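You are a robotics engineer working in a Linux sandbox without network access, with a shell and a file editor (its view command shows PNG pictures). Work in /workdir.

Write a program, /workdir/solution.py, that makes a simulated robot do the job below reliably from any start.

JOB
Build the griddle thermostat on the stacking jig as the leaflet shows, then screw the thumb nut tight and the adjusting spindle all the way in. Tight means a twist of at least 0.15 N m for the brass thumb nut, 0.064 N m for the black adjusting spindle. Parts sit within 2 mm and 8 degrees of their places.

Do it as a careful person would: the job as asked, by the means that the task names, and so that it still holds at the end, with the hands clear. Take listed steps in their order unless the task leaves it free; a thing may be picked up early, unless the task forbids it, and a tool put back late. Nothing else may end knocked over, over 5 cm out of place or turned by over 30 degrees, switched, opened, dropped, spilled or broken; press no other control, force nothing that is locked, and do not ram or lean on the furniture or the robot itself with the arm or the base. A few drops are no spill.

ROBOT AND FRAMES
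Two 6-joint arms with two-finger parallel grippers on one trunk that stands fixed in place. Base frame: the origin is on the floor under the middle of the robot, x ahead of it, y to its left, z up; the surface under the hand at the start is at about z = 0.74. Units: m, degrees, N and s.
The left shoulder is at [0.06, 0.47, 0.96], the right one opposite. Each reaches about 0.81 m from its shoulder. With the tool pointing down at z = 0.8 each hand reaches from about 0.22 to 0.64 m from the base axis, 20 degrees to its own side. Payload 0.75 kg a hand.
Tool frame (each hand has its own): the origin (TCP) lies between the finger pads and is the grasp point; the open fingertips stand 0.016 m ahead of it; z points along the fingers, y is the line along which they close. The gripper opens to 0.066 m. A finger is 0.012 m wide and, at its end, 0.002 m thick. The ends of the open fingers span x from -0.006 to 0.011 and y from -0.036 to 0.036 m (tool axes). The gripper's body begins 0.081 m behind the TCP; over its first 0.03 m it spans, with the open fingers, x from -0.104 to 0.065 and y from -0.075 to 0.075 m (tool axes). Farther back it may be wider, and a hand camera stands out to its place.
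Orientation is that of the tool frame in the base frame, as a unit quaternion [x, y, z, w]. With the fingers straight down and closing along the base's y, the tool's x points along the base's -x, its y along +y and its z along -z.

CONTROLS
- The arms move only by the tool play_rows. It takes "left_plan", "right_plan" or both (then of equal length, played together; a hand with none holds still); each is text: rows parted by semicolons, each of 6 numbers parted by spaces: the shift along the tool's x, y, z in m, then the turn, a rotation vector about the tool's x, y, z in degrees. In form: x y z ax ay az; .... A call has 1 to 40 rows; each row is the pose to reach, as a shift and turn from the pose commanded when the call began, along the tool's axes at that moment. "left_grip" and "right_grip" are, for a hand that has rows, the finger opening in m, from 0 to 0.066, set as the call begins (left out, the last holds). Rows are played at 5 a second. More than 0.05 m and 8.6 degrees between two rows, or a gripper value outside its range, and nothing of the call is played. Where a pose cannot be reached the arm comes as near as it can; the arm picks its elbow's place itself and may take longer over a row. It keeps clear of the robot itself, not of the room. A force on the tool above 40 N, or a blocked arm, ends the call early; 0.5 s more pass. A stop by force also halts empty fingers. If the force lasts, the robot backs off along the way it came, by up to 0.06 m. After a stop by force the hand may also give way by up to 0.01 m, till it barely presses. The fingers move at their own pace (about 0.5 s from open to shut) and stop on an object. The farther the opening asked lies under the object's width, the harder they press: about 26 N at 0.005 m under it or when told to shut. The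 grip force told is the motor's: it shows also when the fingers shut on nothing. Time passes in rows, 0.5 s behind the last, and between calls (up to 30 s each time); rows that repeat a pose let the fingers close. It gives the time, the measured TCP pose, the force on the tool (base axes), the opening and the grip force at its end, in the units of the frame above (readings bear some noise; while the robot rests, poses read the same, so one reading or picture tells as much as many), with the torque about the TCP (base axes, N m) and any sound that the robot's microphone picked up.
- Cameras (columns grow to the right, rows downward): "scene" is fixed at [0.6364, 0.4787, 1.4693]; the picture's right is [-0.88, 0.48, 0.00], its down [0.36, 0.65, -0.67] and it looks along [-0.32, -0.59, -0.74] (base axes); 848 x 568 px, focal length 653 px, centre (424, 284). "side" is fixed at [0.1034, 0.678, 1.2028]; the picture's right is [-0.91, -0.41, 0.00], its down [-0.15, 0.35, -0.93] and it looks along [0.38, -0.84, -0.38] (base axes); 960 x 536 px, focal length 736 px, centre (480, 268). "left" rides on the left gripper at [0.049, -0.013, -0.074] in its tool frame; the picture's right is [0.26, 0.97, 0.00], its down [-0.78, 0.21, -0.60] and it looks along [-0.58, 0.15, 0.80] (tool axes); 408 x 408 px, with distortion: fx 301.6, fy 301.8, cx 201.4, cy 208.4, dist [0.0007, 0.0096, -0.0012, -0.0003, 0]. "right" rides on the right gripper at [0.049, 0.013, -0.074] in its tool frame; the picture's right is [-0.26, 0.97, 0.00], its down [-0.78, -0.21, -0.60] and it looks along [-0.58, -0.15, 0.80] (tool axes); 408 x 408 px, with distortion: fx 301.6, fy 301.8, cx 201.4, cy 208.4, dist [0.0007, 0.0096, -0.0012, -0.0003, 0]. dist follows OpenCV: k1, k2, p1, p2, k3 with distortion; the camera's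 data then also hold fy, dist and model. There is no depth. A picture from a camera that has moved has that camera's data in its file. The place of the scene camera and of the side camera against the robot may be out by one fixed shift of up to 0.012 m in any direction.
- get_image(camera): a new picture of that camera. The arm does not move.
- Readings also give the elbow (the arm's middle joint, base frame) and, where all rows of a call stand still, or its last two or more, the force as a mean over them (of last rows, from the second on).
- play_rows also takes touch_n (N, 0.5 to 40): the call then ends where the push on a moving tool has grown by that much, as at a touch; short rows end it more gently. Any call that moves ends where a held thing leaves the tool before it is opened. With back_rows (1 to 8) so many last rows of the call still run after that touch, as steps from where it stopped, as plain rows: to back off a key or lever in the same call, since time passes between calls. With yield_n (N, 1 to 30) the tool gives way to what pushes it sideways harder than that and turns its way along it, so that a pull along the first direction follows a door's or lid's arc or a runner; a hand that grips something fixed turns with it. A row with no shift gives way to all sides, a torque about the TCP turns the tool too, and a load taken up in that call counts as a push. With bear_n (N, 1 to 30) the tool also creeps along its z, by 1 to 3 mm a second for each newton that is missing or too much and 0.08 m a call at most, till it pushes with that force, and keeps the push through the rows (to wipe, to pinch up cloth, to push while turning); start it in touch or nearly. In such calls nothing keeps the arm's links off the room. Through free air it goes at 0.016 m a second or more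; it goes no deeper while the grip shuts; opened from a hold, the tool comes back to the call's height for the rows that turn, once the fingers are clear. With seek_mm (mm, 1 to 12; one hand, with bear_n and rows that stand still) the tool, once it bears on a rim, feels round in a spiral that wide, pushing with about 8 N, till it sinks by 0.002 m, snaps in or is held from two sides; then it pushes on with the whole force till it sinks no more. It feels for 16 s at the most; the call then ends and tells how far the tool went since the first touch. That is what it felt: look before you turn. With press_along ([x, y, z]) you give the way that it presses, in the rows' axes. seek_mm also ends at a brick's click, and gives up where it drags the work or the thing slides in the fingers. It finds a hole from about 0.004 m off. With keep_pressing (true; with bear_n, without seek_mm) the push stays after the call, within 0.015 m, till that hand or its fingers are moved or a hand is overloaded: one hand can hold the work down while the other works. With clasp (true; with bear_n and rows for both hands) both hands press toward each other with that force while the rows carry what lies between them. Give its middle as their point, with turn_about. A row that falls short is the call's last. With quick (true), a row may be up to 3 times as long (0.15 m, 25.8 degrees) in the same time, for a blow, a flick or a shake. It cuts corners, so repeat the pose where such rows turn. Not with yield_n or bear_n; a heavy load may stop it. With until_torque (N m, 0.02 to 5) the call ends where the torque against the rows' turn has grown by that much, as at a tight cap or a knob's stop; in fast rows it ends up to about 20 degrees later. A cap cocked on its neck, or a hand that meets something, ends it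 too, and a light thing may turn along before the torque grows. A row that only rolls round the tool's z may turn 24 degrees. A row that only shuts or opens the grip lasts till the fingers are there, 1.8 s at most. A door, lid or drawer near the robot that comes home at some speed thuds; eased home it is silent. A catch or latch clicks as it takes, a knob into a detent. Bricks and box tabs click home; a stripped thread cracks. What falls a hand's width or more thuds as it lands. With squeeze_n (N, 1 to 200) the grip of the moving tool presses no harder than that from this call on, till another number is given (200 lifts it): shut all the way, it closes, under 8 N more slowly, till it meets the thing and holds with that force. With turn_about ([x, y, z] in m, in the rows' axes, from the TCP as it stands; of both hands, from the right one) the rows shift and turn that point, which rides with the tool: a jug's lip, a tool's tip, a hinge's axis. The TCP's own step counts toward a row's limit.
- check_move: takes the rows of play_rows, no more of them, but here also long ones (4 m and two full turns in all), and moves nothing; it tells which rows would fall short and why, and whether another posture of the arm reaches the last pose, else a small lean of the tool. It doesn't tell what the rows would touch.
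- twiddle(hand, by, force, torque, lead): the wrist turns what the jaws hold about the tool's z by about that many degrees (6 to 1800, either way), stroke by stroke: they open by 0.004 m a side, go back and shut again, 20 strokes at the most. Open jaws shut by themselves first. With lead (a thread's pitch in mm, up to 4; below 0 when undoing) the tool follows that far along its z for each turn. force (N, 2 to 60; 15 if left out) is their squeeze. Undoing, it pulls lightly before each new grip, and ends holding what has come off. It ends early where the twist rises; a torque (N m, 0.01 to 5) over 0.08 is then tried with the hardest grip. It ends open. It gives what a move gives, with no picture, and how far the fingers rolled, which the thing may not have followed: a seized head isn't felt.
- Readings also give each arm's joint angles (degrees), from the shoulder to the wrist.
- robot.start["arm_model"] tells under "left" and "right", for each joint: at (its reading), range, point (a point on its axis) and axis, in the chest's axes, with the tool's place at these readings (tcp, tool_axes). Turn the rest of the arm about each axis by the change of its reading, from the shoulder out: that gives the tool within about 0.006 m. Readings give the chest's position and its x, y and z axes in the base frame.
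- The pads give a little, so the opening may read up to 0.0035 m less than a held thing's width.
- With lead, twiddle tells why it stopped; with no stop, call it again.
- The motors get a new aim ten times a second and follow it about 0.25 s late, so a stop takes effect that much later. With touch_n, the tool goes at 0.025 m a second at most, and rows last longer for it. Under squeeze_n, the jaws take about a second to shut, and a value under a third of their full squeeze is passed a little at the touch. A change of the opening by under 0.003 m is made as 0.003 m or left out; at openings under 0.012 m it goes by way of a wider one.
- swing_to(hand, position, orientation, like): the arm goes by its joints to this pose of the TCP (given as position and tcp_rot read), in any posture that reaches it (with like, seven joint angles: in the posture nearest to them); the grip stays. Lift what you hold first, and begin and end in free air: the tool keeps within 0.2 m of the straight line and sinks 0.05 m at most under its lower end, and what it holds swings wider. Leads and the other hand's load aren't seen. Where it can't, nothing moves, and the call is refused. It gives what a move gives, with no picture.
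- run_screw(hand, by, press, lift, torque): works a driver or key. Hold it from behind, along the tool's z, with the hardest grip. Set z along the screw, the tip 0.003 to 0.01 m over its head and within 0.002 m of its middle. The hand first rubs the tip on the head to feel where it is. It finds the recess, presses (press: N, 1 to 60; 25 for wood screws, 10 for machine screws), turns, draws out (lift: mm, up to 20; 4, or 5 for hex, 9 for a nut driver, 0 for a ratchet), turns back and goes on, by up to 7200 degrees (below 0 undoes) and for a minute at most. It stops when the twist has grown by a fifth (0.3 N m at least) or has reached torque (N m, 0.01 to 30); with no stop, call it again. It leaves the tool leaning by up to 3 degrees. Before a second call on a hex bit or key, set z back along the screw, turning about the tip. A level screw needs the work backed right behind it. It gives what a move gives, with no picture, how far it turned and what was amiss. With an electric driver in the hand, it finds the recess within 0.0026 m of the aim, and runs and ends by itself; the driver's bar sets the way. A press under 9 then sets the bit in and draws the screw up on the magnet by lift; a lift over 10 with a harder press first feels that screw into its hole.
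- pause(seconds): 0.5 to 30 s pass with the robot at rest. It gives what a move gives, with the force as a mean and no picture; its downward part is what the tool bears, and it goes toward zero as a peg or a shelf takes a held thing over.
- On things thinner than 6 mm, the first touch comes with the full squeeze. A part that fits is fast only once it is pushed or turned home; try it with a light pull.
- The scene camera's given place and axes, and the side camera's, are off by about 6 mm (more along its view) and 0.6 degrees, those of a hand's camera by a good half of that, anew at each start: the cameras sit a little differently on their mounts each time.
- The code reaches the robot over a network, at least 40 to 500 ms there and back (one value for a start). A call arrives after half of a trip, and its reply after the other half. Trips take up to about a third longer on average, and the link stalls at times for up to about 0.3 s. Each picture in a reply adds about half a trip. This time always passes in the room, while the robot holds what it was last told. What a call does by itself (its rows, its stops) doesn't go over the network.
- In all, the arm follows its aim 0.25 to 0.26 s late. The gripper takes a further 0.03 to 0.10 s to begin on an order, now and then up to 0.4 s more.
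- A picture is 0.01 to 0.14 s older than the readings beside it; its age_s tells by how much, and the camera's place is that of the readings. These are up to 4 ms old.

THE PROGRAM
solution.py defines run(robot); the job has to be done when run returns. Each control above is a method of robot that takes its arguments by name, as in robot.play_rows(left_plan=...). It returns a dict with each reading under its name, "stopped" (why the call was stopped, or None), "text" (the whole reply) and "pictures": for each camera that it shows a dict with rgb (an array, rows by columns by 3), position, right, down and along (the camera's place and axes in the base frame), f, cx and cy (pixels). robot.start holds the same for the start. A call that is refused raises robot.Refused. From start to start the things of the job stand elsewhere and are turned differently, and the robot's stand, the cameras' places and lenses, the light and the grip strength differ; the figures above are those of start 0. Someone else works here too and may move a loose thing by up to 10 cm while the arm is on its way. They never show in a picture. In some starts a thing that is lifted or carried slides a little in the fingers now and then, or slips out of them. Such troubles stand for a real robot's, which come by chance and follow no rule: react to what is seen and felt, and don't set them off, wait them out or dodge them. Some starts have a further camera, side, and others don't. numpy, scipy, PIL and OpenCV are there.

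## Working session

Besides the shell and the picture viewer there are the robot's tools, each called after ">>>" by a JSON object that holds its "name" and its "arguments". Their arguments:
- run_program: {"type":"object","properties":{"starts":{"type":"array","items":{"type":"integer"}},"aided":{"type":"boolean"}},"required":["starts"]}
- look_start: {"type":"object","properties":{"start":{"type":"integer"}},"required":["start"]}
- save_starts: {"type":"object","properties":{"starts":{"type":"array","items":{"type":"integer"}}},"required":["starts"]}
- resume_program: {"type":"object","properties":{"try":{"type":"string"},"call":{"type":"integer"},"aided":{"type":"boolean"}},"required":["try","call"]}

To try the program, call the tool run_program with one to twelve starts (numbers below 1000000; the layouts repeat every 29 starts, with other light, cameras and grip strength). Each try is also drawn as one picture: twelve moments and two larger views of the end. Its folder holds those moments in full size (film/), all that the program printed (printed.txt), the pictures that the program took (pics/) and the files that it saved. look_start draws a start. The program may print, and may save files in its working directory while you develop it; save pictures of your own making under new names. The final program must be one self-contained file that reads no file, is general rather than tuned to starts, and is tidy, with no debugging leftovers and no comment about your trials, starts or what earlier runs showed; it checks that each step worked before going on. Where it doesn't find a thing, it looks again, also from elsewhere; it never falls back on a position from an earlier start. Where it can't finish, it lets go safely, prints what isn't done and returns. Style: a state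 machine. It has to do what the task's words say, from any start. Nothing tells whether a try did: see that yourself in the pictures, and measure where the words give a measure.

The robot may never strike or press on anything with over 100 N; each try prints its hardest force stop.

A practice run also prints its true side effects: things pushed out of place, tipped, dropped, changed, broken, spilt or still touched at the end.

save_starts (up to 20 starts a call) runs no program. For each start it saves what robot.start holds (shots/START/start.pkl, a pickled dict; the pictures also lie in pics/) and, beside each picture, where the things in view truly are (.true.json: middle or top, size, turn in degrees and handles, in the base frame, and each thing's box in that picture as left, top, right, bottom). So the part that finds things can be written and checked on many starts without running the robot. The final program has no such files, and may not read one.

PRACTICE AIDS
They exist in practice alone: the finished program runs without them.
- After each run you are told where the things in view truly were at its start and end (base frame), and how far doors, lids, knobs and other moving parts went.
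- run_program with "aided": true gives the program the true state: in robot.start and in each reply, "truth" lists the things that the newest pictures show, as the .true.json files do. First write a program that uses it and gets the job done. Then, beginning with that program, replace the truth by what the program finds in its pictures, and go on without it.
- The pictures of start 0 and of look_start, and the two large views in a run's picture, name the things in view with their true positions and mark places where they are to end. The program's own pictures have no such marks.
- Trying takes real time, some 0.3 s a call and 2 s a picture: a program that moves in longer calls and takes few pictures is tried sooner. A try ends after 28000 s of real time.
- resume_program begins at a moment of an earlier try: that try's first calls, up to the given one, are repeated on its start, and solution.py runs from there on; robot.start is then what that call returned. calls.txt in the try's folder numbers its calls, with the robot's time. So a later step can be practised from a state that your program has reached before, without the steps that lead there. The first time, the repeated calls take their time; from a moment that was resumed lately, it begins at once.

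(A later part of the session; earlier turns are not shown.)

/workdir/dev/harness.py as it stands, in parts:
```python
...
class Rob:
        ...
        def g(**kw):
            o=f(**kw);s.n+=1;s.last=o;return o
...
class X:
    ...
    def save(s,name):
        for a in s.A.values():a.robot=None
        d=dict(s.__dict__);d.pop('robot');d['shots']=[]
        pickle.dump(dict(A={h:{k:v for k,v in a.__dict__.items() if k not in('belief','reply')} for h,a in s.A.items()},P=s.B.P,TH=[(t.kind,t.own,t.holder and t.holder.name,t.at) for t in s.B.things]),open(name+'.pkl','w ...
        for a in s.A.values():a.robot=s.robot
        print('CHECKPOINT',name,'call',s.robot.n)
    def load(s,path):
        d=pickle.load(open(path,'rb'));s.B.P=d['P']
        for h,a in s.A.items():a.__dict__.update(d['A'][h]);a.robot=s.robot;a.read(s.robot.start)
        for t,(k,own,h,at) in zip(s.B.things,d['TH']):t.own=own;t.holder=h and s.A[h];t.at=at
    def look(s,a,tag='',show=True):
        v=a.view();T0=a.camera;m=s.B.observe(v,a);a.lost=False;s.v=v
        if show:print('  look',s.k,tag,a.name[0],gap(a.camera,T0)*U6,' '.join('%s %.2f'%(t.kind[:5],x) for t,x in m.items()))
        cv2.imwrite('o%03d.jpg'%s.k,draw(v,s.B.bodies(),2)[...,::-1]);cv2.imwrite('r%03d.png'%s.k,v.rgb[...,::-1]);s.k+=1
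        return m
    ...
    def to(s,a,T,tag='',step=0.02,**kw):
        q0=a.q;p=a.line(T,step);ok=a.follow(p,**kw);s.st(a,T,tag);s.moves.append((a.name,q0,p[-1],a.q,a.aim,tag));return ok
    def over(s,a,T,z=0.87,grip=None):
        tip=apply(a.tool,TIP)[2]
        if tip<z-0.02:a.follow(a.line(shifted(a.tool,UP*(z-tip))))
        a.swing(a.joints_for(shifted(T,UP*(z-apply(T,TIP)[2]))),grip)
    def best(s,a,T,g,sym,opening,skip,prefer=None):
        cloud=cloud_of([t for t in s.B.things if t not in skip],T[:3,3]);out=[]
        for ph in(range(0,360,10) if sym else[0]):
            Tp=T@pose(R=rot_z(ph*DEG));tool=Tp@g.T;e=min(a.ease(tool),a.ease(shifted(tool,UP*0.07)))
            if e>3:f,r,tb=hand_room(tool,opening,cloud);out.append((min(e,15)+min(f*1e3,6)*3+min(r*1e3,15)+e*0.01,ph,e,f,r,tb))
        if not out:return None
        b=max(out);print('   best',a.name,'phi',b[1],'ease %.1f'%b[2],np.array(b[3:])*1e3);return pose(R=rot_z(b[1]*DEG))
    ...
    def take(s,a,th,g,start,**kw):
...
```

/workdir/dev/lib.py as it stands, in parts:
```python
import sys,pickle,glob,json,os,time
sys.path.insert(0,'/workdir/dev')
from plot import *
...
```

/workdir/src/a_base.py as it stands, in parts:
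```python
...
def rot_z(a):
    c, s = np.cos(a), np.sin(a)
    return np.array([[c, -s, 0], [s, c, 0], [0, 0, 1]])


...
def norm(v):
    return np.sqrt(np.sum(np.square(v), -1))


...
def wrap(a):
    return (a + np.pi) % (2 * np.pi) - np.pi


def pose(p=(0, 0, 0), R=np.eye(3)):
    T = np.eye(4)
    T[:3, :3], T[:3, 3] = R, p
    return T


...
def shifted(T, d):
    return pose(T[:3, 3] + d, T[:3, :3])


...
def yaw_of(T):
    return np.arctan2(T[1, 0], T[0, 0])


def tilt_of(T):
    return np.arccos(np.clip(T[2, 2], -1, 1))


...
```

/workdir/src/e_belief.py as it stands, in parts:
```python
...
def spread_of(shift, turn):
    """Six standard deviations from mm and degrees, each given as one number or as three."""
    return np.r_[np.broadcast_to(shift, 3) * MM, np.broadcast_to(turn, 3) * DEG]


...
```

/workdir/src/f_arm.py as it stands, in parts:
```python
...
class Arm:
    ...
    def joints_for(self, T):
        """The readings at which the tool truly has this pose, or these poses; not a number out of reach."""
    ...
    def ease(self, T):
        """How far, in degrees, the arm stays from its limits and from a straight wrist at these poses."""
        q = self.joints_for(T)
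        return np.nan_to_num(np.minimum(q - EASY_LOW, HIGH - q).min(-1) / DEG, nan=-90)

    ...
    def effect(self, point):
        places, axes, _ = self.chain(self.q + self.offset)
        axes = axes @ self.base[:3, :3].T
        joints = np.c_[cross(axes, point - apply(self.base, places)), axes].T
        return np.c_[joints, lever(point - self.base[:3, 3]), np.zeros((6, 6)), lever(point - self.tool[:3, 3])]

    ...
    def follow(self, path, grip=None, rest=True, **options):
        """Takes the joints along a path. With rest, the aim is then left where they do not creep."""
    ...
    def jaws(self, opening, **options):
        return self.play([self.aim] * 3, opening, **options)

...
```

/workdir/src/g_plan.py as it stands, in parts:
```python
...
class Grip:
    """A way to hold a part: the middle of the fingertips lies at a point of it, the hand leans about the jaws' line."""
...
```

```bash
cd /workdir
cat >> dev/harness.py <<'E'
    def cone(s,a,g,centre,psi):return pose(centre,rot_z(psi))@g.T
    def cone_range(s,a,g,centre,m=5):
        mid=np.arctan2(*(a.shoulder-centre)[1::-1])+(np.pi if g.lean<0 else 0)
        ps=mid+np.arange(-90,91,2)*DEG;ok=a.ease(np.array([s.cone(a,g,centre,p) for p in ps]))>m
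        return ps[ok].max(),ps[ok].min()
    def stroke(s,a,g,centre,p0,p1,n=None,**kw):
        n=n or int(abs(p1-p0)/(6*DEG))+1
        path=a.joints_for(np.array([s.cone(a,g,centre,p) for p in np.linspace(p0,p1,n+1)[1:]]));a.follow(path,**kw)
        T=a.tool@inv(g.T);o=a.reply
        print('    stroke n',s.robot.n,'off',(T[:3,3]-centre)*1e3,'psi err %.2f'%(wrap(yaw_of(T)-p1)/DEG),'tilt %.1f'%(tilt_of(T)/DEG),'F',o[a.name+'_ft_force'],'M',o[a.name+'_torque'],'op %.1f'%(a.opening*1e3),[l for l in o['text'].split('\n') if ':' not in l or l.split(':')[0].split('_')[0].split(' ')[0] not in('t','left','right','chest')] or '')
E
cat > solution.py <<'E'
import sys
sys.path.insert(0,'/workdir/dev')
from harness import *
def run(robot):
    x=X(robot);x.load('/workdir/runs/017_start0/s4.pkl');x.robot.n=307;TH=x.TH
    a=x.A['right'];th=TH['nut'][0];br=TH['bracket'][0];g=Grip((0,0,6.5),0,-20,23.6)
    x.take(a,th,g,th.T@x.best(a,th.T,g,True,0.033,[th]))
    top=lambda:br.T[:3,3]*[1,1,0]+UP*(x.jig.T[2,3]+0.044)
    p0,p1=x.cone_range(a,g,top(),7);print(p0/DEG,p1/DEG)
    def goal(h):
        tool=x.cone(a,g,top(),p0);now=tool@th.own;return shifted(tool,top()+UP*h*MM-now[:3,3])
    x.over(a,goal(0),0.85)
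    for h in(20,8):x.to(a,goal(h),'hover',step=0.008);x.look(a,'hover');print((th.T[:3,3]-top())*1e3,tilt_of(th.T)/DEG)
    old=x.to
    for attempt in range(1):
        x.to(a,goal(3),'near',step=0.004);x.look(a,'near')
        for k in range(8):
            p=th.T[:3,3];J=a.effect(p)[:3,[0,1,4]];d=np.linalg.solve(J,top()-p);miss=(J[:,[0,2]]@d[[0,2]]);h=(p-top())[2]
            ms=np.abs(d[[0,2]])*norm(J.T[[0,2]]);print('       miss',ms*1e3,'h %.1f'%(h*1e3))
            if (ms<0.4*MM).all() and h>0.3*MM:break
            q=a.q.copy();q[[0,4]]+=d[[0,2]]*(ms>0.3*MM)
            if h+miss[2]<0.8*MM:q[1]+=(2.5*MM-h-miss[2])/J[2,1]
            a.follow([q])
        q=a.q.copy();q[1]+=(top()[2]-5*MM-th.T[2,3])/J[2,1]
        a.follow(np.linspace(a.q,q,5)[1:],rest=False);print('ENTER',(th.T[:3,3]-top())*1e3,a.reply['right_ft_force'])
    x.look(a,'on');x.save('on')
    g.T=inv(th.own);g.T=pose(R=rot_z(yaw_of(th.T)-p0))@g.T
    z=th.T[2,3]
    for i in range(8):
        c=np.r_[top()[:2],z]
        x.stroke(a,g,c-UP*0.003,p0,p1,rest=False)
        a.follow([a.q],grip=0.031)
        T=pose(c);x.B.put(th,T,spread_of((.5,.5,1),(2,2,.01)),on=br)
        x.stroke(a,g,c,p1,p0);x.look(a);print('NUT',(th.T[:3,3]-top())*1e3,tilt_of(th.T)/DEG,[ (t['centre'],t['yaw'],t['tilt']) for t in x.robot.last.get('truth',[]) if 'nut' in t['name']]);z=th.T[2,3]
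        a.jaws(0)
    a.jaws(0.031);x.save('turned')
E
```

```text
(no output)
```

>>> {"name": "resume_program", "arguments": {"try": "017_start0", "call": 307, "aided": true}}

```text
start 0: the program ran to its end; ended at 684 s after 64 calls; force stops 0; side effects: none; picture: runs/018_start0/film.png
truly, at the start (base frame, m): stud bracket middle [0.36, -0.109, 0.762], turned -14.0 degrees; grey bimetal strip middle [0.43, 0.177, 0.762], turned -90.0 degrees; brown ceramic tube middle [0.395, -0.013, 0.753], turned -175.0 degrees; white ceramic ring middle [0.549, -0.11, 0.744], turned 30.0 degrees; brass contact spring middle [0.472, 0.184, 0.762], turned -90.0 degrees; white ceramic ring middle [0.366, -0.159, 0.744], turned 169.0 degrees; copper contact spring middle [0.319, 0.043, 0.746], turned 100.0 degrees; white ceramic ring middle [0.384, -0.309, 0.744], turned -8.0 degrees; steel top bridge middle [0.456, -0.235, 0.763], turned -88.0 degrees; brass thumb nut middle [0.587, -0.242, 0.746], turned -34.0 degrees; black adjusting spindle middle [0.528, 0.043, 0.749], turned 97.0 degrees; leaflet middle [0.712, 0.025, 0.873], turned -89.0 degrees
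truly, at the end (base frame, m): stud bracket middle [0.492, -0.025, 0.776], turned -90.0 degrees; grey bimetal strip middle [0.492, -0.029, 0.761], turned -90.0 degrees; white ceramic ring middle [0.492, -0.009, 0.762], turned 54.0 degrees; brass contact spring middle [0.492, -0.016, 0.771], turned -90.0 degrees; white ceramic ring middle [0.492, -0.009, 0.771], turned -110.0 degrees; copper contact spring middle [0.492, -0.02, 0.778], turned -92.0 degrees; white ceramic ring middle [0.492, -0.009, 0.78], turned -171.0 degrees; steel top bridge middle [0.492, -0.036, 0.79], turned -90.0 degrees; brass thumb nut middle [0.492, -0.009, 0.797], turned 84.0 degrees; black adjusting spindle middle [0.528, 0.043, 0.749], turned 97.0 degrees; leaflet middle [0.712, 0.025, 0.873], turned -89.0 degrees
oppe 0.70 ring 0.50 bridg 0.19 nut 0.79 spind 0.49
NUT [-0.36  0.19 -5.92] 0.5447533586467003 [([0.492, -0.009, 0.798], 132.0, 0)]
    stroke n 346 off [2.84 0.99 6.68] psi err -0.01 tilt 1.0 F [-5.4, -8.0, 4.5] M [-0.07, -0.02, 0.08] op 22.1 
    stroke n 348 off [ 1.7  -0.34  5.06] psi err 0.28 tilt 0.5 F [0.7, 0.0, 0.3] M [-0.04, -0.01, 0.05] op 31.0 
  look 10  r [ 0.42 -0.41  0.25 -0.06 -0.    0.06] jig 0.83 rack 0.78 bimet 0.21 ring 0.18 brass 0.57 ring 0.54 coppe 0.56 ring 0.48 bridg 0.23 nut 0.81 spind 0.51
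NUT [-0.23  0.15 -6.23] 0.3871752970502977 [([0.492, -0.009, 0.798], 40.0, 0)]
    stroke n 351 off [ 9.84 -3.09 12.02] psi err -0.49 tilt 1.4 F [-0.6, -3.7, 6.8] M [-0.07, 0.1, 0.09] op 0.0 
    stroke n 353 off [1.85 0.55 5.72] psi err 0.03 tilt 0.6 F [2.1, 1.3, 0.8] M [-0.1, 0.04, 0.03] op 31.0 
  look 11  r [ 0.47 -0.18  0.02 -0.03 -0.01  0.04] jig 0.84 rack 0.79 bimet 0.46 ring 0.45 brass 0.34 ring 0.57 coppe 0.57 ring 0.53 bridg 0.31 nut 0.80 spind 0.50
NUT [-0.38 -0.07 -6.71] 0.2600045128254116 [([0.492, -0.009, 0.797], -15.0, 0)]
    stroke n 356 off [2.43 0.78 6.05] psi err -0.16 tilt 0.9 F [-8.2, -10.1, 4.0] M [-0.01, -0.01, 0.11] op 22.1 
    stroke n 358 off [ 0.65 -0.02  0.76] psi err 0.25 tilt 0.1 F [3.8, 3.8, -0.1] M [-0.08, 0.02, 0.0] op 31.2 
  look 12  r [ 0.69 -0.28  0.24 -0.02 -0.03  0.06] jig 0.83 rack 0.78 bimet 0.33 ring 0.19 brass 0.63 ring 0.27 coppe 0.41 ring 0.44 bridg 0.17 nut 0.79 spind 0.50
NUT [-0.14  0.19 -6.68] 0.33736728649413217 [([0.492, -0.009, 0.797], -104.0, 0)]
    stroke n 361 off [0.91 0.77 3.87] psi err -0.03 tilt 0.6 F [-7.9, -10.8, 2.4] M [0.08, -0.05, 0.12] op 22.8 
    stroke n 363 off [ 0.58 -1.39  0.66] psi err 0.20 tilt 0.3 F [-6.5, -5.6, 0.0] M [0.01, -0.06, 0.06] op 30.7 
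  look 13  r [ 0.75 -0.28  0.24 -0.05 -0.06  0.04] jig 0.81 rack 0.79 bimet 0.60 ring 0.34 brass 0.35 ring 0.36 coppe 0.68 ring 0.25 bridg 0.24 nut 0.81 spind 0.53
NUT [-0.34  0.18 -6.85] 0.5061177194842937 [([0.492, -0.009, 0.797], 171.0, 0)]
    stroke n 366 off [0.01 0.63 3.62] psi err 0.17 tilt 0.5 F [-3.2, -5.6, 2.8] M [-0.13, 0.02, 0.1] op 22.6 
    stroke n 368 off [0.56 0.99 4.58] psi err 0.28 tilt 0.2 F [-9.2, -7.6, -0.6] M [0.02, -0.02, 0.01] op 31.4 
  look 14  r [ 0.73 -0.48  0.17 -0.05 -0.08  0.01] jig 0.80 rack 0.78 bimet 0.30 ring 0.35 brass 0.56 ring 0.29 coppe 0.61 ring 0.49 bridg 0.28 nut 0.81 spind 0.50
NUT [-0.19  0.17 -7.08] 0.5220663059573027 [([0.492, -0.009, 0.797], 82.0, 0)]
CHECKPOINT turned call 371
```

```bash
cd /workdir && tail -n +9 $(ls -d runs/* | tail -1)/printed.txt | grep -v "look" | cut -c1-190
```

```text
   closed n 317 err [-0.39 -0.47 -1.09 -0.25  0.16  0.2 ] F [-1.3, -1.4, 0.1] op 22.8 gf 25.9 
   lift n 318 err [-0.47  0.21 -1.43  0.07  0.07  0.08] F [6.1, 3.7, -2.1] op 22.8 gf 26.2 
   in hand moved [ 0.16 -0.15  0.28  0.59 -0.26 -0.09] vs plan [-0.83 -0.13 -0.54  0.52 -0.51  0.15]
88.83874542953981 2.838745429539801
   hover n 322 err [-0.17  0.    3.75  0.03 -0.01  0.43] F [-8.6, -7.5, -0.5] op 22.8 gf 26.3 
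[ 1.43 -0.69 24.01] 0.5964769805897526
   hover n 324 err [-0.33 -0.64 -4.02 -0.19  0.25  0.05] F [7.4, 6.0, -1.1] op 22.8 gf 25.9 
[-1.16 -0.83  3.91] 0.1827212689706044
   near n 326 err [-0.    0.87  4.42  0.03 -0.08  0.22] F [-9.1, -7.8, -0.1] op 22.8 gf 25.8 
       miss [0.36 1.47] h 7.3
       miss [0.16 0.31] h 8.2
ENTER [-0.07  0.11 -1.58] [-8.7, -6.8, 2.8]
CHECKPOINT on call 330
    stroke n 331 off [ 0.73 -0.02 -1.25] psi err -0.07 tilt 0.1 F [-8.1, -11.4, -1.1] M [0.08, -0.01, 0.13] op 22.8 
    stroke n 333 off [ 0.67 -0.31  0.15] psi err 0.04 tilt 0.2 F [-5.9, -6.2, -1.1] M [0.04, -0.07, 0.0] op 30.7 
NUT [-0.3  -0.48 -5.36] 0.2540129434697445 [([0.492, -0.009, 0.798], -59.0, 0)]
    stroke n 336 off [3.58 0.93 7.69] psi err 0.02 tilt 1.1 F [-6.6, -9.7, 4.3] M [0.01, -0.11, 0.12] op 21.8 
    stroke n 338 off [-0.15 -0.47  0.28] psi err 0.09 tilt 0.3 F [-5.7, -3.4, 0.1] M [0.01, -0.04, 0.0] op 31.0 
NUT [-0.24  0.19 -5.88] 0.44336134745534267 [([0.492, -0.009, 0.798], -142.0, 0)]
    stroke n 341 off [2.15 1.02 5.42] psi err 0.14 tilt 0.7 F [-6.9, -10.6, 3.5] M [0.01, -0.01, 0.14] op 22.8 
    stroke n 343 off [0.88 0.08 3.8 ] psi err 0.13 tilt 0.3 F [-7.5, -6.9, 0.2] M [0.05, -0.07, 0.05] op 31.0 
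NUT [-0.36  0.19 -5.92] 0.5447533586467003 [([0.492, -0.009, 0.798], 132.0, 0)]
    stroke n 346 off [2.84 0.99 6.68] psi err -0.01 tilt 1.0 F [-5.4, -8.0, 4.5] M [-0.07, -0.02, 0.08] op 22.1 
    stroke n 348 off [ 1.7  -0.34  5.06] psi err 0.28 tilt 0.5 F [0.7, 0.0, 0.3] M [-0.04, -0.01, 0.05] op 31.0 
NUT [-0.23  0.15 -6.23] 0.3871752970502977 [([0.492, -0.009, 0.798], 40.0, 0)]
    stroke n 351 off [ 9.84 -3.09 12.02] psi err -0.49 tilt 1.4 F [-0.6, -3.7, 6.8] M [-0.07, 0.1, 0.09] op 0.0 
    stroke n 353 off [1.85 0.55 5.72] psi err 0.03 tilt 0.6 F [2.1, 1.3, 0.8] M [-0.1, 0.04, 0.03] op 31.0 
NUT [-0.38 -0.07 -6.71] 0.2600045128254116 [([0.492, -0.009, 0.797], -15.0, 0)]
    stroke n 356 off [2.43 0.78 6.05] psi err -0.16 tilt 0.9 F [-8.2, -10.1, 4.0] M [-0.01, -0.01, 0.11] op 22.1 
    stroke n 358 off [ 0.65 -0.02  0.76] psi err 0.25 tilt 0.1 F [3.8, 3.8, -0.1] M [-0.08, 0.02, 0.0] op 31.2 
NUT [-0.14  0.19 -6.68] 0.33736728649413217 [([0.492, -0.009, 0.797], -104.0, 0)]
    stroke n 361 off [0.91 0.77 3.87] psi err -0.03 tilt 0.6 F [-7.9, -10.8, 2.4] M [0.08, -0.05, 0.12] op 22.8 
    stroke n 363 off [ 0.58 -1.39  0.66] psi err 0.20 tilt 0.3 F [-6.5, -5.6, 0.0] M [0.01, -0.06, 0.06] op 30.7 
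NUT [-0.34  0.18 -6.85] 0.5061177194842937 [([0.492, -0.009, 0.797], 171.0, 0)]
    stroke n 366 off [0.01 0.63 3.62] psi err 0.17 tilt 0.5 F [-3.2, -5.6, 2.8] M [-0.13, 0.02, 0.1] op 22.6 
    stroke n 368 off [0.56 0.99 4.58] psi err 0.28 tilt 0.2 F [-9.2, -7.6, -0.6] M [0.02, -0.02, 0.01] op 31.4 
NUT [-0.19  0.17 -7.08] 0.5220663059573027 [([0.492, -0.009, 0.797], 82.0, 0)]
CHECKPOINT turned call 371
```

```bash
cd /workdir && wc -l src/* dev/* && ls runs | tail -30
```

```text
       99 src/a_base.py
      171 src/b_shape.py
      142 src/c_view.py
       79 src/d_things.py
      184 src/e_belief.py
      185 src/f_arm.py
      178 src/g_plan.py
        0 dev/__pycache__
       36 dev/arm.py
      110 dev/ba.py
       23 dev/ba2.py
    64981 dev/ba3.pkl
       20 dev/ba3.py
       29 dev/fing.py
       48 dev/fing0.pkl
       58 dev/fing2.py
       56 dev/geo.py
      147 dev/harness.py
       26 dev/kf.py
       25 dev/kf2.py
       46 dev/kin.py
       56 dev/leaf.pkl
       27 dev/leaf.py
       38 dev/lib.py
       21 dev/plot.py
       15 dev/show.py
      552 dev/sid.pkl
       33 dev/sid.py
       23 dev/sid2.py
       16 dev/t1.py
       18 dev/t2.py
        8 dev/t3.py
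       10 dev/t4.py
        8 dev/t5.py
       14 dev/t6.py
       16 dev/t7.py
       10 dev/t8.py
    67508 totalwc: dev/__pycache__: Is a directory
```

```bash
cd /workdir && cat src/a_base.py src/b_shape.py src/c_view.py
```

```text
import itertools

import cv2
import numpy as np
from scipy.spatial import ConvexHull
from scipy.spatial.transform import Rotation

MM = 0.001
DEG = np.pi / 180
UP = np.array([0.0, 0.0, 1.0])
TABLE_Z = 0.74


# ---------------------------------------------------------------- poses

def rot_x(a):
    c, s = np.cos(a), np.sin(a)
    return np.array([[1, 0, 0], [0, c, -s], [0, s, c]])


def rot_y(a):
    c, s = np.cos(a), np.sin(a)
    return np.array([[c, 0, s], [0, 1, 0], [-s, 0, c]])


def rot_z(a):
    c, s = np.cos(a), np.sin(a)
    return np.array([[c, -s, 0], [s, c, 0], [0, 0, 1]])


def rot_exp(w):
    return cv2.Rodrigues(np.array(w, float))[0]


def rot_log(R):
    return Rotation.from_matrix(R).as_rotvec()


def cross(a, b):
    a, b = np.asarray(a), np.asarray(b)
    return np.stack([a[..., 1] * b[..., 2] - a[..., 2] * b[..., 1],
                     a[..., 2] * b[..., 0] - a[..., 0] * b[..., 2],
                     a[..., 0] * b[..., 1] - a[..., 1] * b[..., 0]], -1)


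def norm(v):
    return np.sqrt(np.sum(np.square(v), -1))


def unit(v):
    return v / (norm(v)[..., None] + 1e-12)


def wrap(a):
    return (a + np.pi) % (2 * np.pi) - np.pi


def pose(p=(0, 0, 0), R=np.eye(3)):
    T = np.eye(4)
    T[:3, :3], T[:3, 3] = R, p
    return T


def inv(T):
    return pose(-T[:3, :3].T @ T[:3, 3], T[:3, :3].T)


def apply(T, P):
    return np.asarray(P) @ T[:3, :3].T + T[:3, 3]


def shifted(T, d):
    return pose(T[:3, 3] + d, T[:3, :3])


def nudged(T, d):
    """T shifted by d[:3] and turned about its own origin by d[3:], in the outer frame's axes."""
    return pose(T[:3, 3] + d[:3], rot_exp(d[3:]) @ T[:3, :3])


def gap(A, B):
    """The nudge that takes pose B to pose A."""
    return np.r_[A[:3, 3] - B[:3, 3], rot_log(A[:3, :3] @ B[:3, :3].T)]


def turned_about(T, centre, R):
    return pose(centre + R @ (T[:3, 3] - centre), R @ T[:3, :3])


def yaw_of(T):
    return np.arctan2(T[1, 0], T[0, 0])


def tilt_of(T):
    return np.arccos(np.clip(T[2, 2], -1, 1))


def skew(v):
    return np.array([[0, -v[2], v[1]], [v[2], 0, -v[0]], [-v[1], v[0], 0]])
# ---------------------------------------------------------------- solid shapes

class Block:
    """A box, given by its spans in mm. With other spans for its top, it tapers."""

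    def __init__(self, x, y, z, stuff, top=None):
        spans = ((x, y), top or (x, y))
        self.corner = np.array([[[[spans[k][0][i], spans[k][1][j], z[k]] for k in (0, 1)]
                                 for j in (0, 1)] for i in (0, 1)]) * MM
        self.stuff = stuff
        self.sides = [np.take(self.corner, end, axis) for axis in range(3) for end in (0, 1)]
        N = unit(np.array([cross(f[1, 1] - f[0, 0], f[0, 1] - f[1, 0]) for f in self.sides]) / MM ** 2)
        middles = np.array([f.mean((0, 1)) for f in self.sides])
        self.N = N * np.sign(np.sum(N * (middles - middles.mean(0)), 1))[:, None]
        self.d = np.sum(self.N * middles, 1)

    def depth(self, P):
        """How far points lie outside (negative inside)."""
        d = P @ self.N.T - self.d
        d = np.maximum(d[..., ::2], d[..., 1::2])
        return norm(np.maximum(d, 0)) + np.minimum(d.max(-1), 0)

    def span(self, P, D):
        """Where the rays P + t D enter and leave."""
        rate = D @ self.N.T
        t = (self.d - P @ self.N.T) / np.where(np.abs(rate) < 1e-9, 1e-9, rate)
        return np.where(rate <= -1e-9, t, -9).max(-1), np.where(rate > -1e-9, t, 9).min(-1)

    def edges(self, step):
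        """Per edge: points, and the normals of the two faces that meet there."""
        for (i, j), a, b in itertools.product(((0, 1), (0, 2), (1, 2)), (0, 1), (0, 1)):
            start, end = np.take(self.sides[2 * i + a], b, j - 1)
            n = int(norm(end - start) / step + 0.63)
            P = start + (end - start) * (np.arange(n)[:, None] + 0.5) / max(n, 1)
            yield P, np.tile(self.N[2 * i + a], (n, 1)), np.tile(self.N[2 * j + b], (n, 1))

    def faces(self, step):
        for f, N in zip(self.sides, self.N):
            n, m = (int(norm(d).max() / step + 0.99) for d in (f[1] - f[0], f[:, 1] - f[:, 0]))
            u, v = ((np.arange(k)[:, None] + 0.5) / k for k in (n, m))
            rows = f[0] + (f[1] - f[0]) * u[:, None]
            P = (rows[:, :1] + (rows[:, 1:] - rows[:, :1]) * v).reshape(-1, 3)
            yield P, np.tile(N, (len(P), 1))


class Rod:
    """An upright cylinder or blunt cone, given in mm. As a bore it is cut out of a shape."""

    def __init__(self, d, z, stuff=None, at=(0, 0)):
        self.r0, self.r1 = np.broadcast_to(d, 2) * MM / 2
        self.z0, self.z1 = np.array(z) * MM
        self.at = np.array(at) * MM
        self.stuff = stuff

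    def radius(self, z):
        return self.r0 + (self.r1 - self.r0) * np.clip((z - self.z0) / (self.z1 - self.z0), 0, 1)

    def depth(self, P):
        z = P[..., 2]
        a, b = norm(P[..., :2] - self.at) - self.radius(z), np.maximum(self.z0 - z, z - self.z1)
        return np.hypot(np.maximum(a, 0), np.maximum(b, 0)) + np.minimum(np.maximum(a, b), 0)

    def span(self, P, D, radius=None):
        r = radius or min(self.r0, self.r1) * 0.7 + max(self.r0, self.r1) * 0.3
        x, y = P[:, 0] - self.at[0], P[:, 1] - self.at[1]
        a = D[:, 0] ** 2 + D[:, 1] ** 2 + 1e-12
        b = x * D[:, 0] + y * D[:, 1]
        root = np.sqrt(np.maximum(b * b - a * (x * x + y * y - r * r), 0))
        dz = np.where(np.abs(D[:, 2]) < 1e-9, 1e-9, D[:, 2])
        t0, t1 = (self.z0 - P[:, 2]) / dz, (self.z1 - P[:, 2]) / dz
        return np.maximum((-b - root) / a, np.minimum(t0, t1)), np.minimum((-b + root) / a, np.maximum(t0, t1))

    def circle(self, r, z, step):
        n = max(6, int(2 * np.pi * r / step + 0.63))
        a = (np.arange(n) + 0.5) * 2 * np.pi / n
        out = np.stack([np.cos(a), np.sin(a), 0 * a], 1)
        return np.r_[self.at, z] + out * r, out

    def edges(self, step):
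        for r, z, s in ((self.r0, self.z0, -1), (self.r1, self.z1, 1)):
            P, out = self.circle(r, z, step)
            yield P, out, np.tile(s * UP, (len(P), 1))

    def levels(self, step):
        n = int((self.z1 - self.z0) / step + 0.63)
        return self.z0 + (self.z1 - self.z0) * (np.arange(n) + 0.5) / max(n, 1)

    def faces(self, step):
        for z in self.levels(step):
            yield self.circle(self.radius(z), z, step)
        for r, z, s in ((self.r0, self.z0, -1), (self.r1, self.z1, 1)):
            for ring in np.arange(r - min(step, r) * 0.55, 0, -step * 0.8):
                P = self.circle(ring, z, step)[0]
                yield P, np.tile(s * UP, (len(P), 1))


class Shape:
    """Blocks and rods less bores, with sample points on the edges and faces."""

    def __init__(self, solids, bores=(), marks=(), step=1.3):
        self.solids, self.bores, self.step = solids, bores, step * MM
        found = [self._edge(*e, s.stuff, 1) for s in solids for e in s.edges(self.step)]
        found += [self._edge(*e, None, -1) for b in bores for e in b.edges(self.step)]
        for mark in marks:
            P, out = mark.circle(mark.r1, mark.z1, self.step)
            found.append((P, cross(UP, out), out, np.tile(UP, (len(P), 1)), np.ones(len(P))))
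        self.P, self.T, self.N1, self.N2, self.W = (np.concatenate(c) for c in zip(*found))
        self.flanks = [(s.at, z, s.radius(z), (s.r1 - s.r0) / (s.z1 - s.z0))
                       for s in solids if isinstance(s, Rod) for z in s.levels(self.step)]
        self.flanks = [np.array(c) for c in zip(*self.flanks)]
        skin = [(P, N, np.full(len(P), s.stuff)) for s in solids for P, N in s.faces(1.6 * self.step)]
        P, N, stuff = (np.concatenate(c) for c in zip(*skin))
        keep = (self.depth(P + 0.2 * MM * N) > 0) & (self.depth(P - 0.2 * MM * N) < 0)
        for mark in marks:
            keep &= mark.depth(P) > MM
        self.skin, self.skin_normal, self.skin_stuff = P[keep], N[keep], stuff[keep]
        self.hull = self.P[ConvexHull(self.P).vertices]
        self.centre = (self.P.min(0) + self.P.max(0)) / 2
        self.reach = norm(self.P - self.centre).max()

    def _edge(self, P, A, B, stuff, side):
        """Keeps the samples of a primitive's edge that are an edge of the whole shape."""
        A = A * side
        filled = sum(self.depth(P + 0.12 * MM * (i * A + j * B)) < 0 for i in (-1, 1) for j in (-1, 1))
        keep = (filled == 1) | (filled == 3)
        weight = np.where(filled == 1, 1.0, 0.25)
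        B = np.where((filled == 3)[:, None], -B, B)
        return P[keep], unit(cross(A, B))[keep], A[keep], B[keep], weight[keep]

    def depth(self, P, bored=True):
        d = np.min([s.depth(P) for s in self.solids], 0)
        for b in self.bores if bored else ():
            d = np.maximum(d, -b.depth(P))
        return d

    def hides(self, P, eye):
        """Which of the points are hidden from the eye by this shape, all in its own frame."""
        D = unit(eye - P)
        hidden = np.zeros(len(P), bool)
        near = np.flatnonzero(norm(cross(self.centre - P, D)) < self.reach)
        if len(near):
            P, D = P[near], D[near]
            holes = [b.span(P, D, max(b.r0, b.r1)) for b in self.bores]
            for s in self.solids:
                a, b = s.span(P, D)
                a = np.maximum(a, 0)
                hit = b - a > 0.25 * MM
                for c, d in holes:
                    hit &= (c > a + 0.25 * MM) | (d < b - 0.25 * MM)
                hidden[near] |= hit
        return hidden

    def outline(self, eye, up):
        """Edge samples as seen from the eye: points, tangents, weights and outward directions."""
        D = unit(eye - self.P)
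        a, b = np.sum(D * self.N1, 1), np.sum(D * self.N2, 1)
        P, T, out = self.P, self.T, (self.N1 + self.N2) * ((a > 0) != (b > 0))[:, None]
        W = self.W * np.where(np.minimum(self.N1 @ up, self.N2 @ up) < -0.8, 0.12, 1)
        keep = (a > 0) | (b > 0)
        if self.flanks:
            at, z, r, slope = self.flanks
            to_eye = eye[:2] - at
            c = (r + slope * (eye[2] - z)) / (norm(to_eye) + 1e-9)
            for s in (-1, 1):
                ang = np.arctan2(to_eye[:, 1], to_eye[:, 0]) + s * np.arccos(np.clip(c, -1, 1))
                radial = np.c_[np.cos(ang), np.sin(ang), 0 * ang]
                Q = np.c_[at, z] + radial * r[:, None]
                P, T = np.r_[P, Q], np.r_[T, unit(UP + radial * slope[:, None])]
                W, out = np.r_[W, np.ones(len(Q))], np.r_[out, radial]
                keep = np.r_[keep, np.abs(c) < 0.95]
        return P, T, W, out, keep
# ---------------------------------------------------------------- pictures and edge fitting

TO_OPPONENT = np.array([[0.33, 0.42, 0.25], [0.8, -0.8, 0.0], [0.3, 0.3, -0.6]], np.float32)
WAYS = 8


class View:
    """One picture, free of distortion, with the pose T of its camera."""

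    def __init__(self, pic):
        self.f, self.c = pic['f'], np.array([pic['cx'], pic['cy']], float)
        rgb = np.ascontiguousarray(pic['rgb'][..., :3])
        self.h, self.w = rgb.shape[:2]
        if pic.get('dist') is not None:
            K = np.array([[self.f, 0, self.c[0]], [0, pic['fy'], self.c[1]], [0, 0, 1]])
            plain = np.array([[self.f, 0, self.c[0]], [0, self.f, self.c[1]], [0, 0, 1]])
            maps = cv2.initUndistortRectifyMap(K, np.array(pic['dist']), None, plain, (self.w, self.h), cv2.CV_32FC1)
            rgb = cv2.remap(rgb, *maps, cv2.INTER_CUBIC, borderMode=cv2.BORDER_REPLICATE)
        self.rgb = rgb
        u, _, vt = np.linalg.svd(np.array([pic['right'], pic['down'], pic['along']]).T)
        self.T = pose(pic['position'], u @ vt)
        self.free = np.ones((self.h, self.w), bool)
        self._img = self._ways = None

    @property
    def img(self):
        if self._img is None:
            self._img = cv2.GaussianBlur(self.rgb.astype(np.float32) @ TO_OPPONENT.T, (0, 0), 0.6)
        return self._img

    @property
    def ways(self):
        """For each of a few directions, how clear an edge runs across it at each pixel (0 to 1)."""
        if self._ways is None:
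            gx, gy = (cv2.Sobel(self.img, cv2.CV_32F, *d, scale=0.125) for d in ((1, 0), (0, 1)))
            xx, xy, yy = (gx * gx).sum(2), (gx * gy).sum(2), (gy * gy).sum(2)
            total = xx + yy + 1e-6
            strength = total / (total + 36) * self.free
            self._ways = np.empty((WAYS, self.h, self.w), np.float32)
            for k in range(WAYS):
                c, s = np.cos(k * np.pi / WAYS), np.sin(k * np.pi / WAYS)
                self._ways[k] = strength * ((c * c * xx + 2 * c * s * xy + s * s * yy) / total) ** 4
        return self._ways

    def forget(self):
        self._img = self._ways = None

    def project(self, P):
        C = (P - self.T[:3, 3]) @ self.T[:3, :3]
        return C[..., :2] / np.maximum(C[..., 2:], 1e-4) * self.f + self.c

    def ray(self, uv):
        xy = (np.asarray(uv, float) - self.c) / self.f
        return unit(np.concatenate([xy, np.ones_like(xy[..., :1])], -1) @ self.T[:3, :3].T)

    def on_plane(self, uv, z):
        D = self.ray(uv)
        return self.T[:3, 3] + D * ((z - self.T[2, 3]) / np.minimum(D[..., 2], -1e-3))[..., None]

    def shows(self, uv, margin=2):
        ok = (uv >= margin).all(-1) & (uv[..., 0] < self.w - 1 - margin) & (uv[..., 1] < self.h - 1 - margin)
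        at = np.where(ok[..., None], uv + 0.5, 0).astype(int)
        return ok & self.free[at[..., 1], at[..., 0]]


class Trace:
    """The edges that a shape at pose T shows in a view."""

    def __init__(self, view, shape, T, others=(), every=1):
        eye = view.T[:3, 3]
        own_eye = apply(inv(T), eye)
        P, tangent, weight, out, keep = shape.outline(own_eye, T[2, :3])
        index = np.flatnonzero(keep)[::every]
        index = index[view.shows(view.project(apply(T, P[index])))]
        index = index[~shape.hides(P[index] + 0.15 * MM * unit(own_eye - P[index]), own_eye)]
        for other, place in others:
            to_other = inv(place)
            index = index[~other.hides(apply(to_other @ T, P[index]), apply(to_other, eye))]
        self.view, self.index = view, index
        self.own, self.own_tangent, self.own_out, self.weight = P[index], tangent[index], out[index], weight[index]
        self.place(T)

    def place(self, T):
        view = self.view
        self.P = apply(T, self.own)
        self.uv = view.project(self.P)
        along = view.project(self.P + 0.1 * MM * self.own_tangent @ T[:3, :3].T) - self.uv
        self.length = norm(along) / (0.1 * MM)
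        self.normal = unit(along) @ np.array([[0, 1], [-1, 0]])

    def measure(self, spread):
        """Looks across each edge sample for the picture's edge: offsets in pixels, and trust in them."""
        view = self.view
        if not len(self.uv):
            return np.zeros(0), np.zeros(0)
        step = 0.5 if spread < 2.1 else 1.0
        s = np.arange(-np.ceil(2.2 * spread + 1.5), np.ceil(2.2 * spread + 1.5) + 0.1, step)
        at = (self.uv[:, None] + self.normal[:, None] * s[:, None]).astype(np.float32)
        side = (self.normal[:, None] @ np.array([[0, 0.9], [-0.9, 0]])).astype(np.float32)
        profile = sum(cv2.remap(view.img, at + k * side, None, cv2.INTER_LINEAR, borderMode=cv2.BORDER_REPLICATE)
                      for k in (-1, 0, 1)) / 3
        slope = norm(profile[:, 2:] - profile[:, :-2]) / (2 * step)
        a, b, c = slope[:, :-2], slope[:, 1:-1], slope[:, 2:]
        peak = (b >= a) & (b > c) & view.shows(at[:, 2:-2], 1)
        where = s[2:-2] + step * np.clip(0.5 * (a - c) / np.minimum(a - 2 * b + c, -1e-6), -0.5, 0.5)
        odds = peak * b * b / (b * b + 36) * np.exp(-0.5 * (where / spread) ** 2)
        total = odds.sum(1) + 1e-9
        offset = (odds * where).sum(1) / total
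        scatter = (odds * (where - offset[:, None]) ** 2).sum(1) / total
        self.match = odds.max(1)
        return offset, self.weight * total / (total + 0.25) / (1 + 4 * scatter / spread ** 2)

    def slopes(self):
        """Pixels across the edge for each metre that a sample moves, in the base frame."""
        view = self.view
        C = (self.P - view.T[:3, 3]) @ view.T[:3, :3]
        g = np.c_[self.normal, -np.sum(self.normal * C[:, :2], 1) / C[:, 2]] * (view.f / C[:, 2:])
        return g @ view.T[:3, :3].T

    def jacobian(self, centre):
        """Pixels across the edge for a nudge of the shape about this centre."""
        g = self.slopes()
        return np.c_[g, cross(self.P - centre, g)]


def best_shift(traces, reach, doubt=np.inf):
    """The shift of the traced edges in their picture that matches best, and the match (0 to 1)."""
    view = traces[0].view
    uv, normal, weight = (np.concatenate([getattr(t, n) for t in traces]) for n in ('uv', 'normal', 'weight'))
    shown = view.shows(uv)
    uv, normal, weight = uv[shown], normal[shown], weight[shown]
    if weight.sum() < 6:
        return np.zeros(2), 0.0
    ways = np.pad(view.ways, ((0, 0), (reach, reach + 1), (reach, reach + 1)), constant_values=0.1)
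    way = np.round(np.arctan2(normal[:, 1], normal[:, 0]) / np.pi * WAYS).astype(int) % WAYS
    score = np.zeros((2 * reach + 1, 2 * reach + 1), np.float32)
    for (u, v), k, w in zip((uv + 0.5).astype(int), way, weight):
        score += w * ways[k, v:v + 2 * reach + 1, u:u + 2 * reach + 1]
    score = cv2.GaussianBlur(score, (0, 0), 1.0)
    far = (np.arange(-reach, reach + 1) / doubt) ** 2
    v, u = np.unravel_index((score / (1 + 0.03 * (far + far[:, None]))).argmax(), score.shape)
    return np.array([u - reach, v - reach], float), score[v, u] / weight.sum()
```

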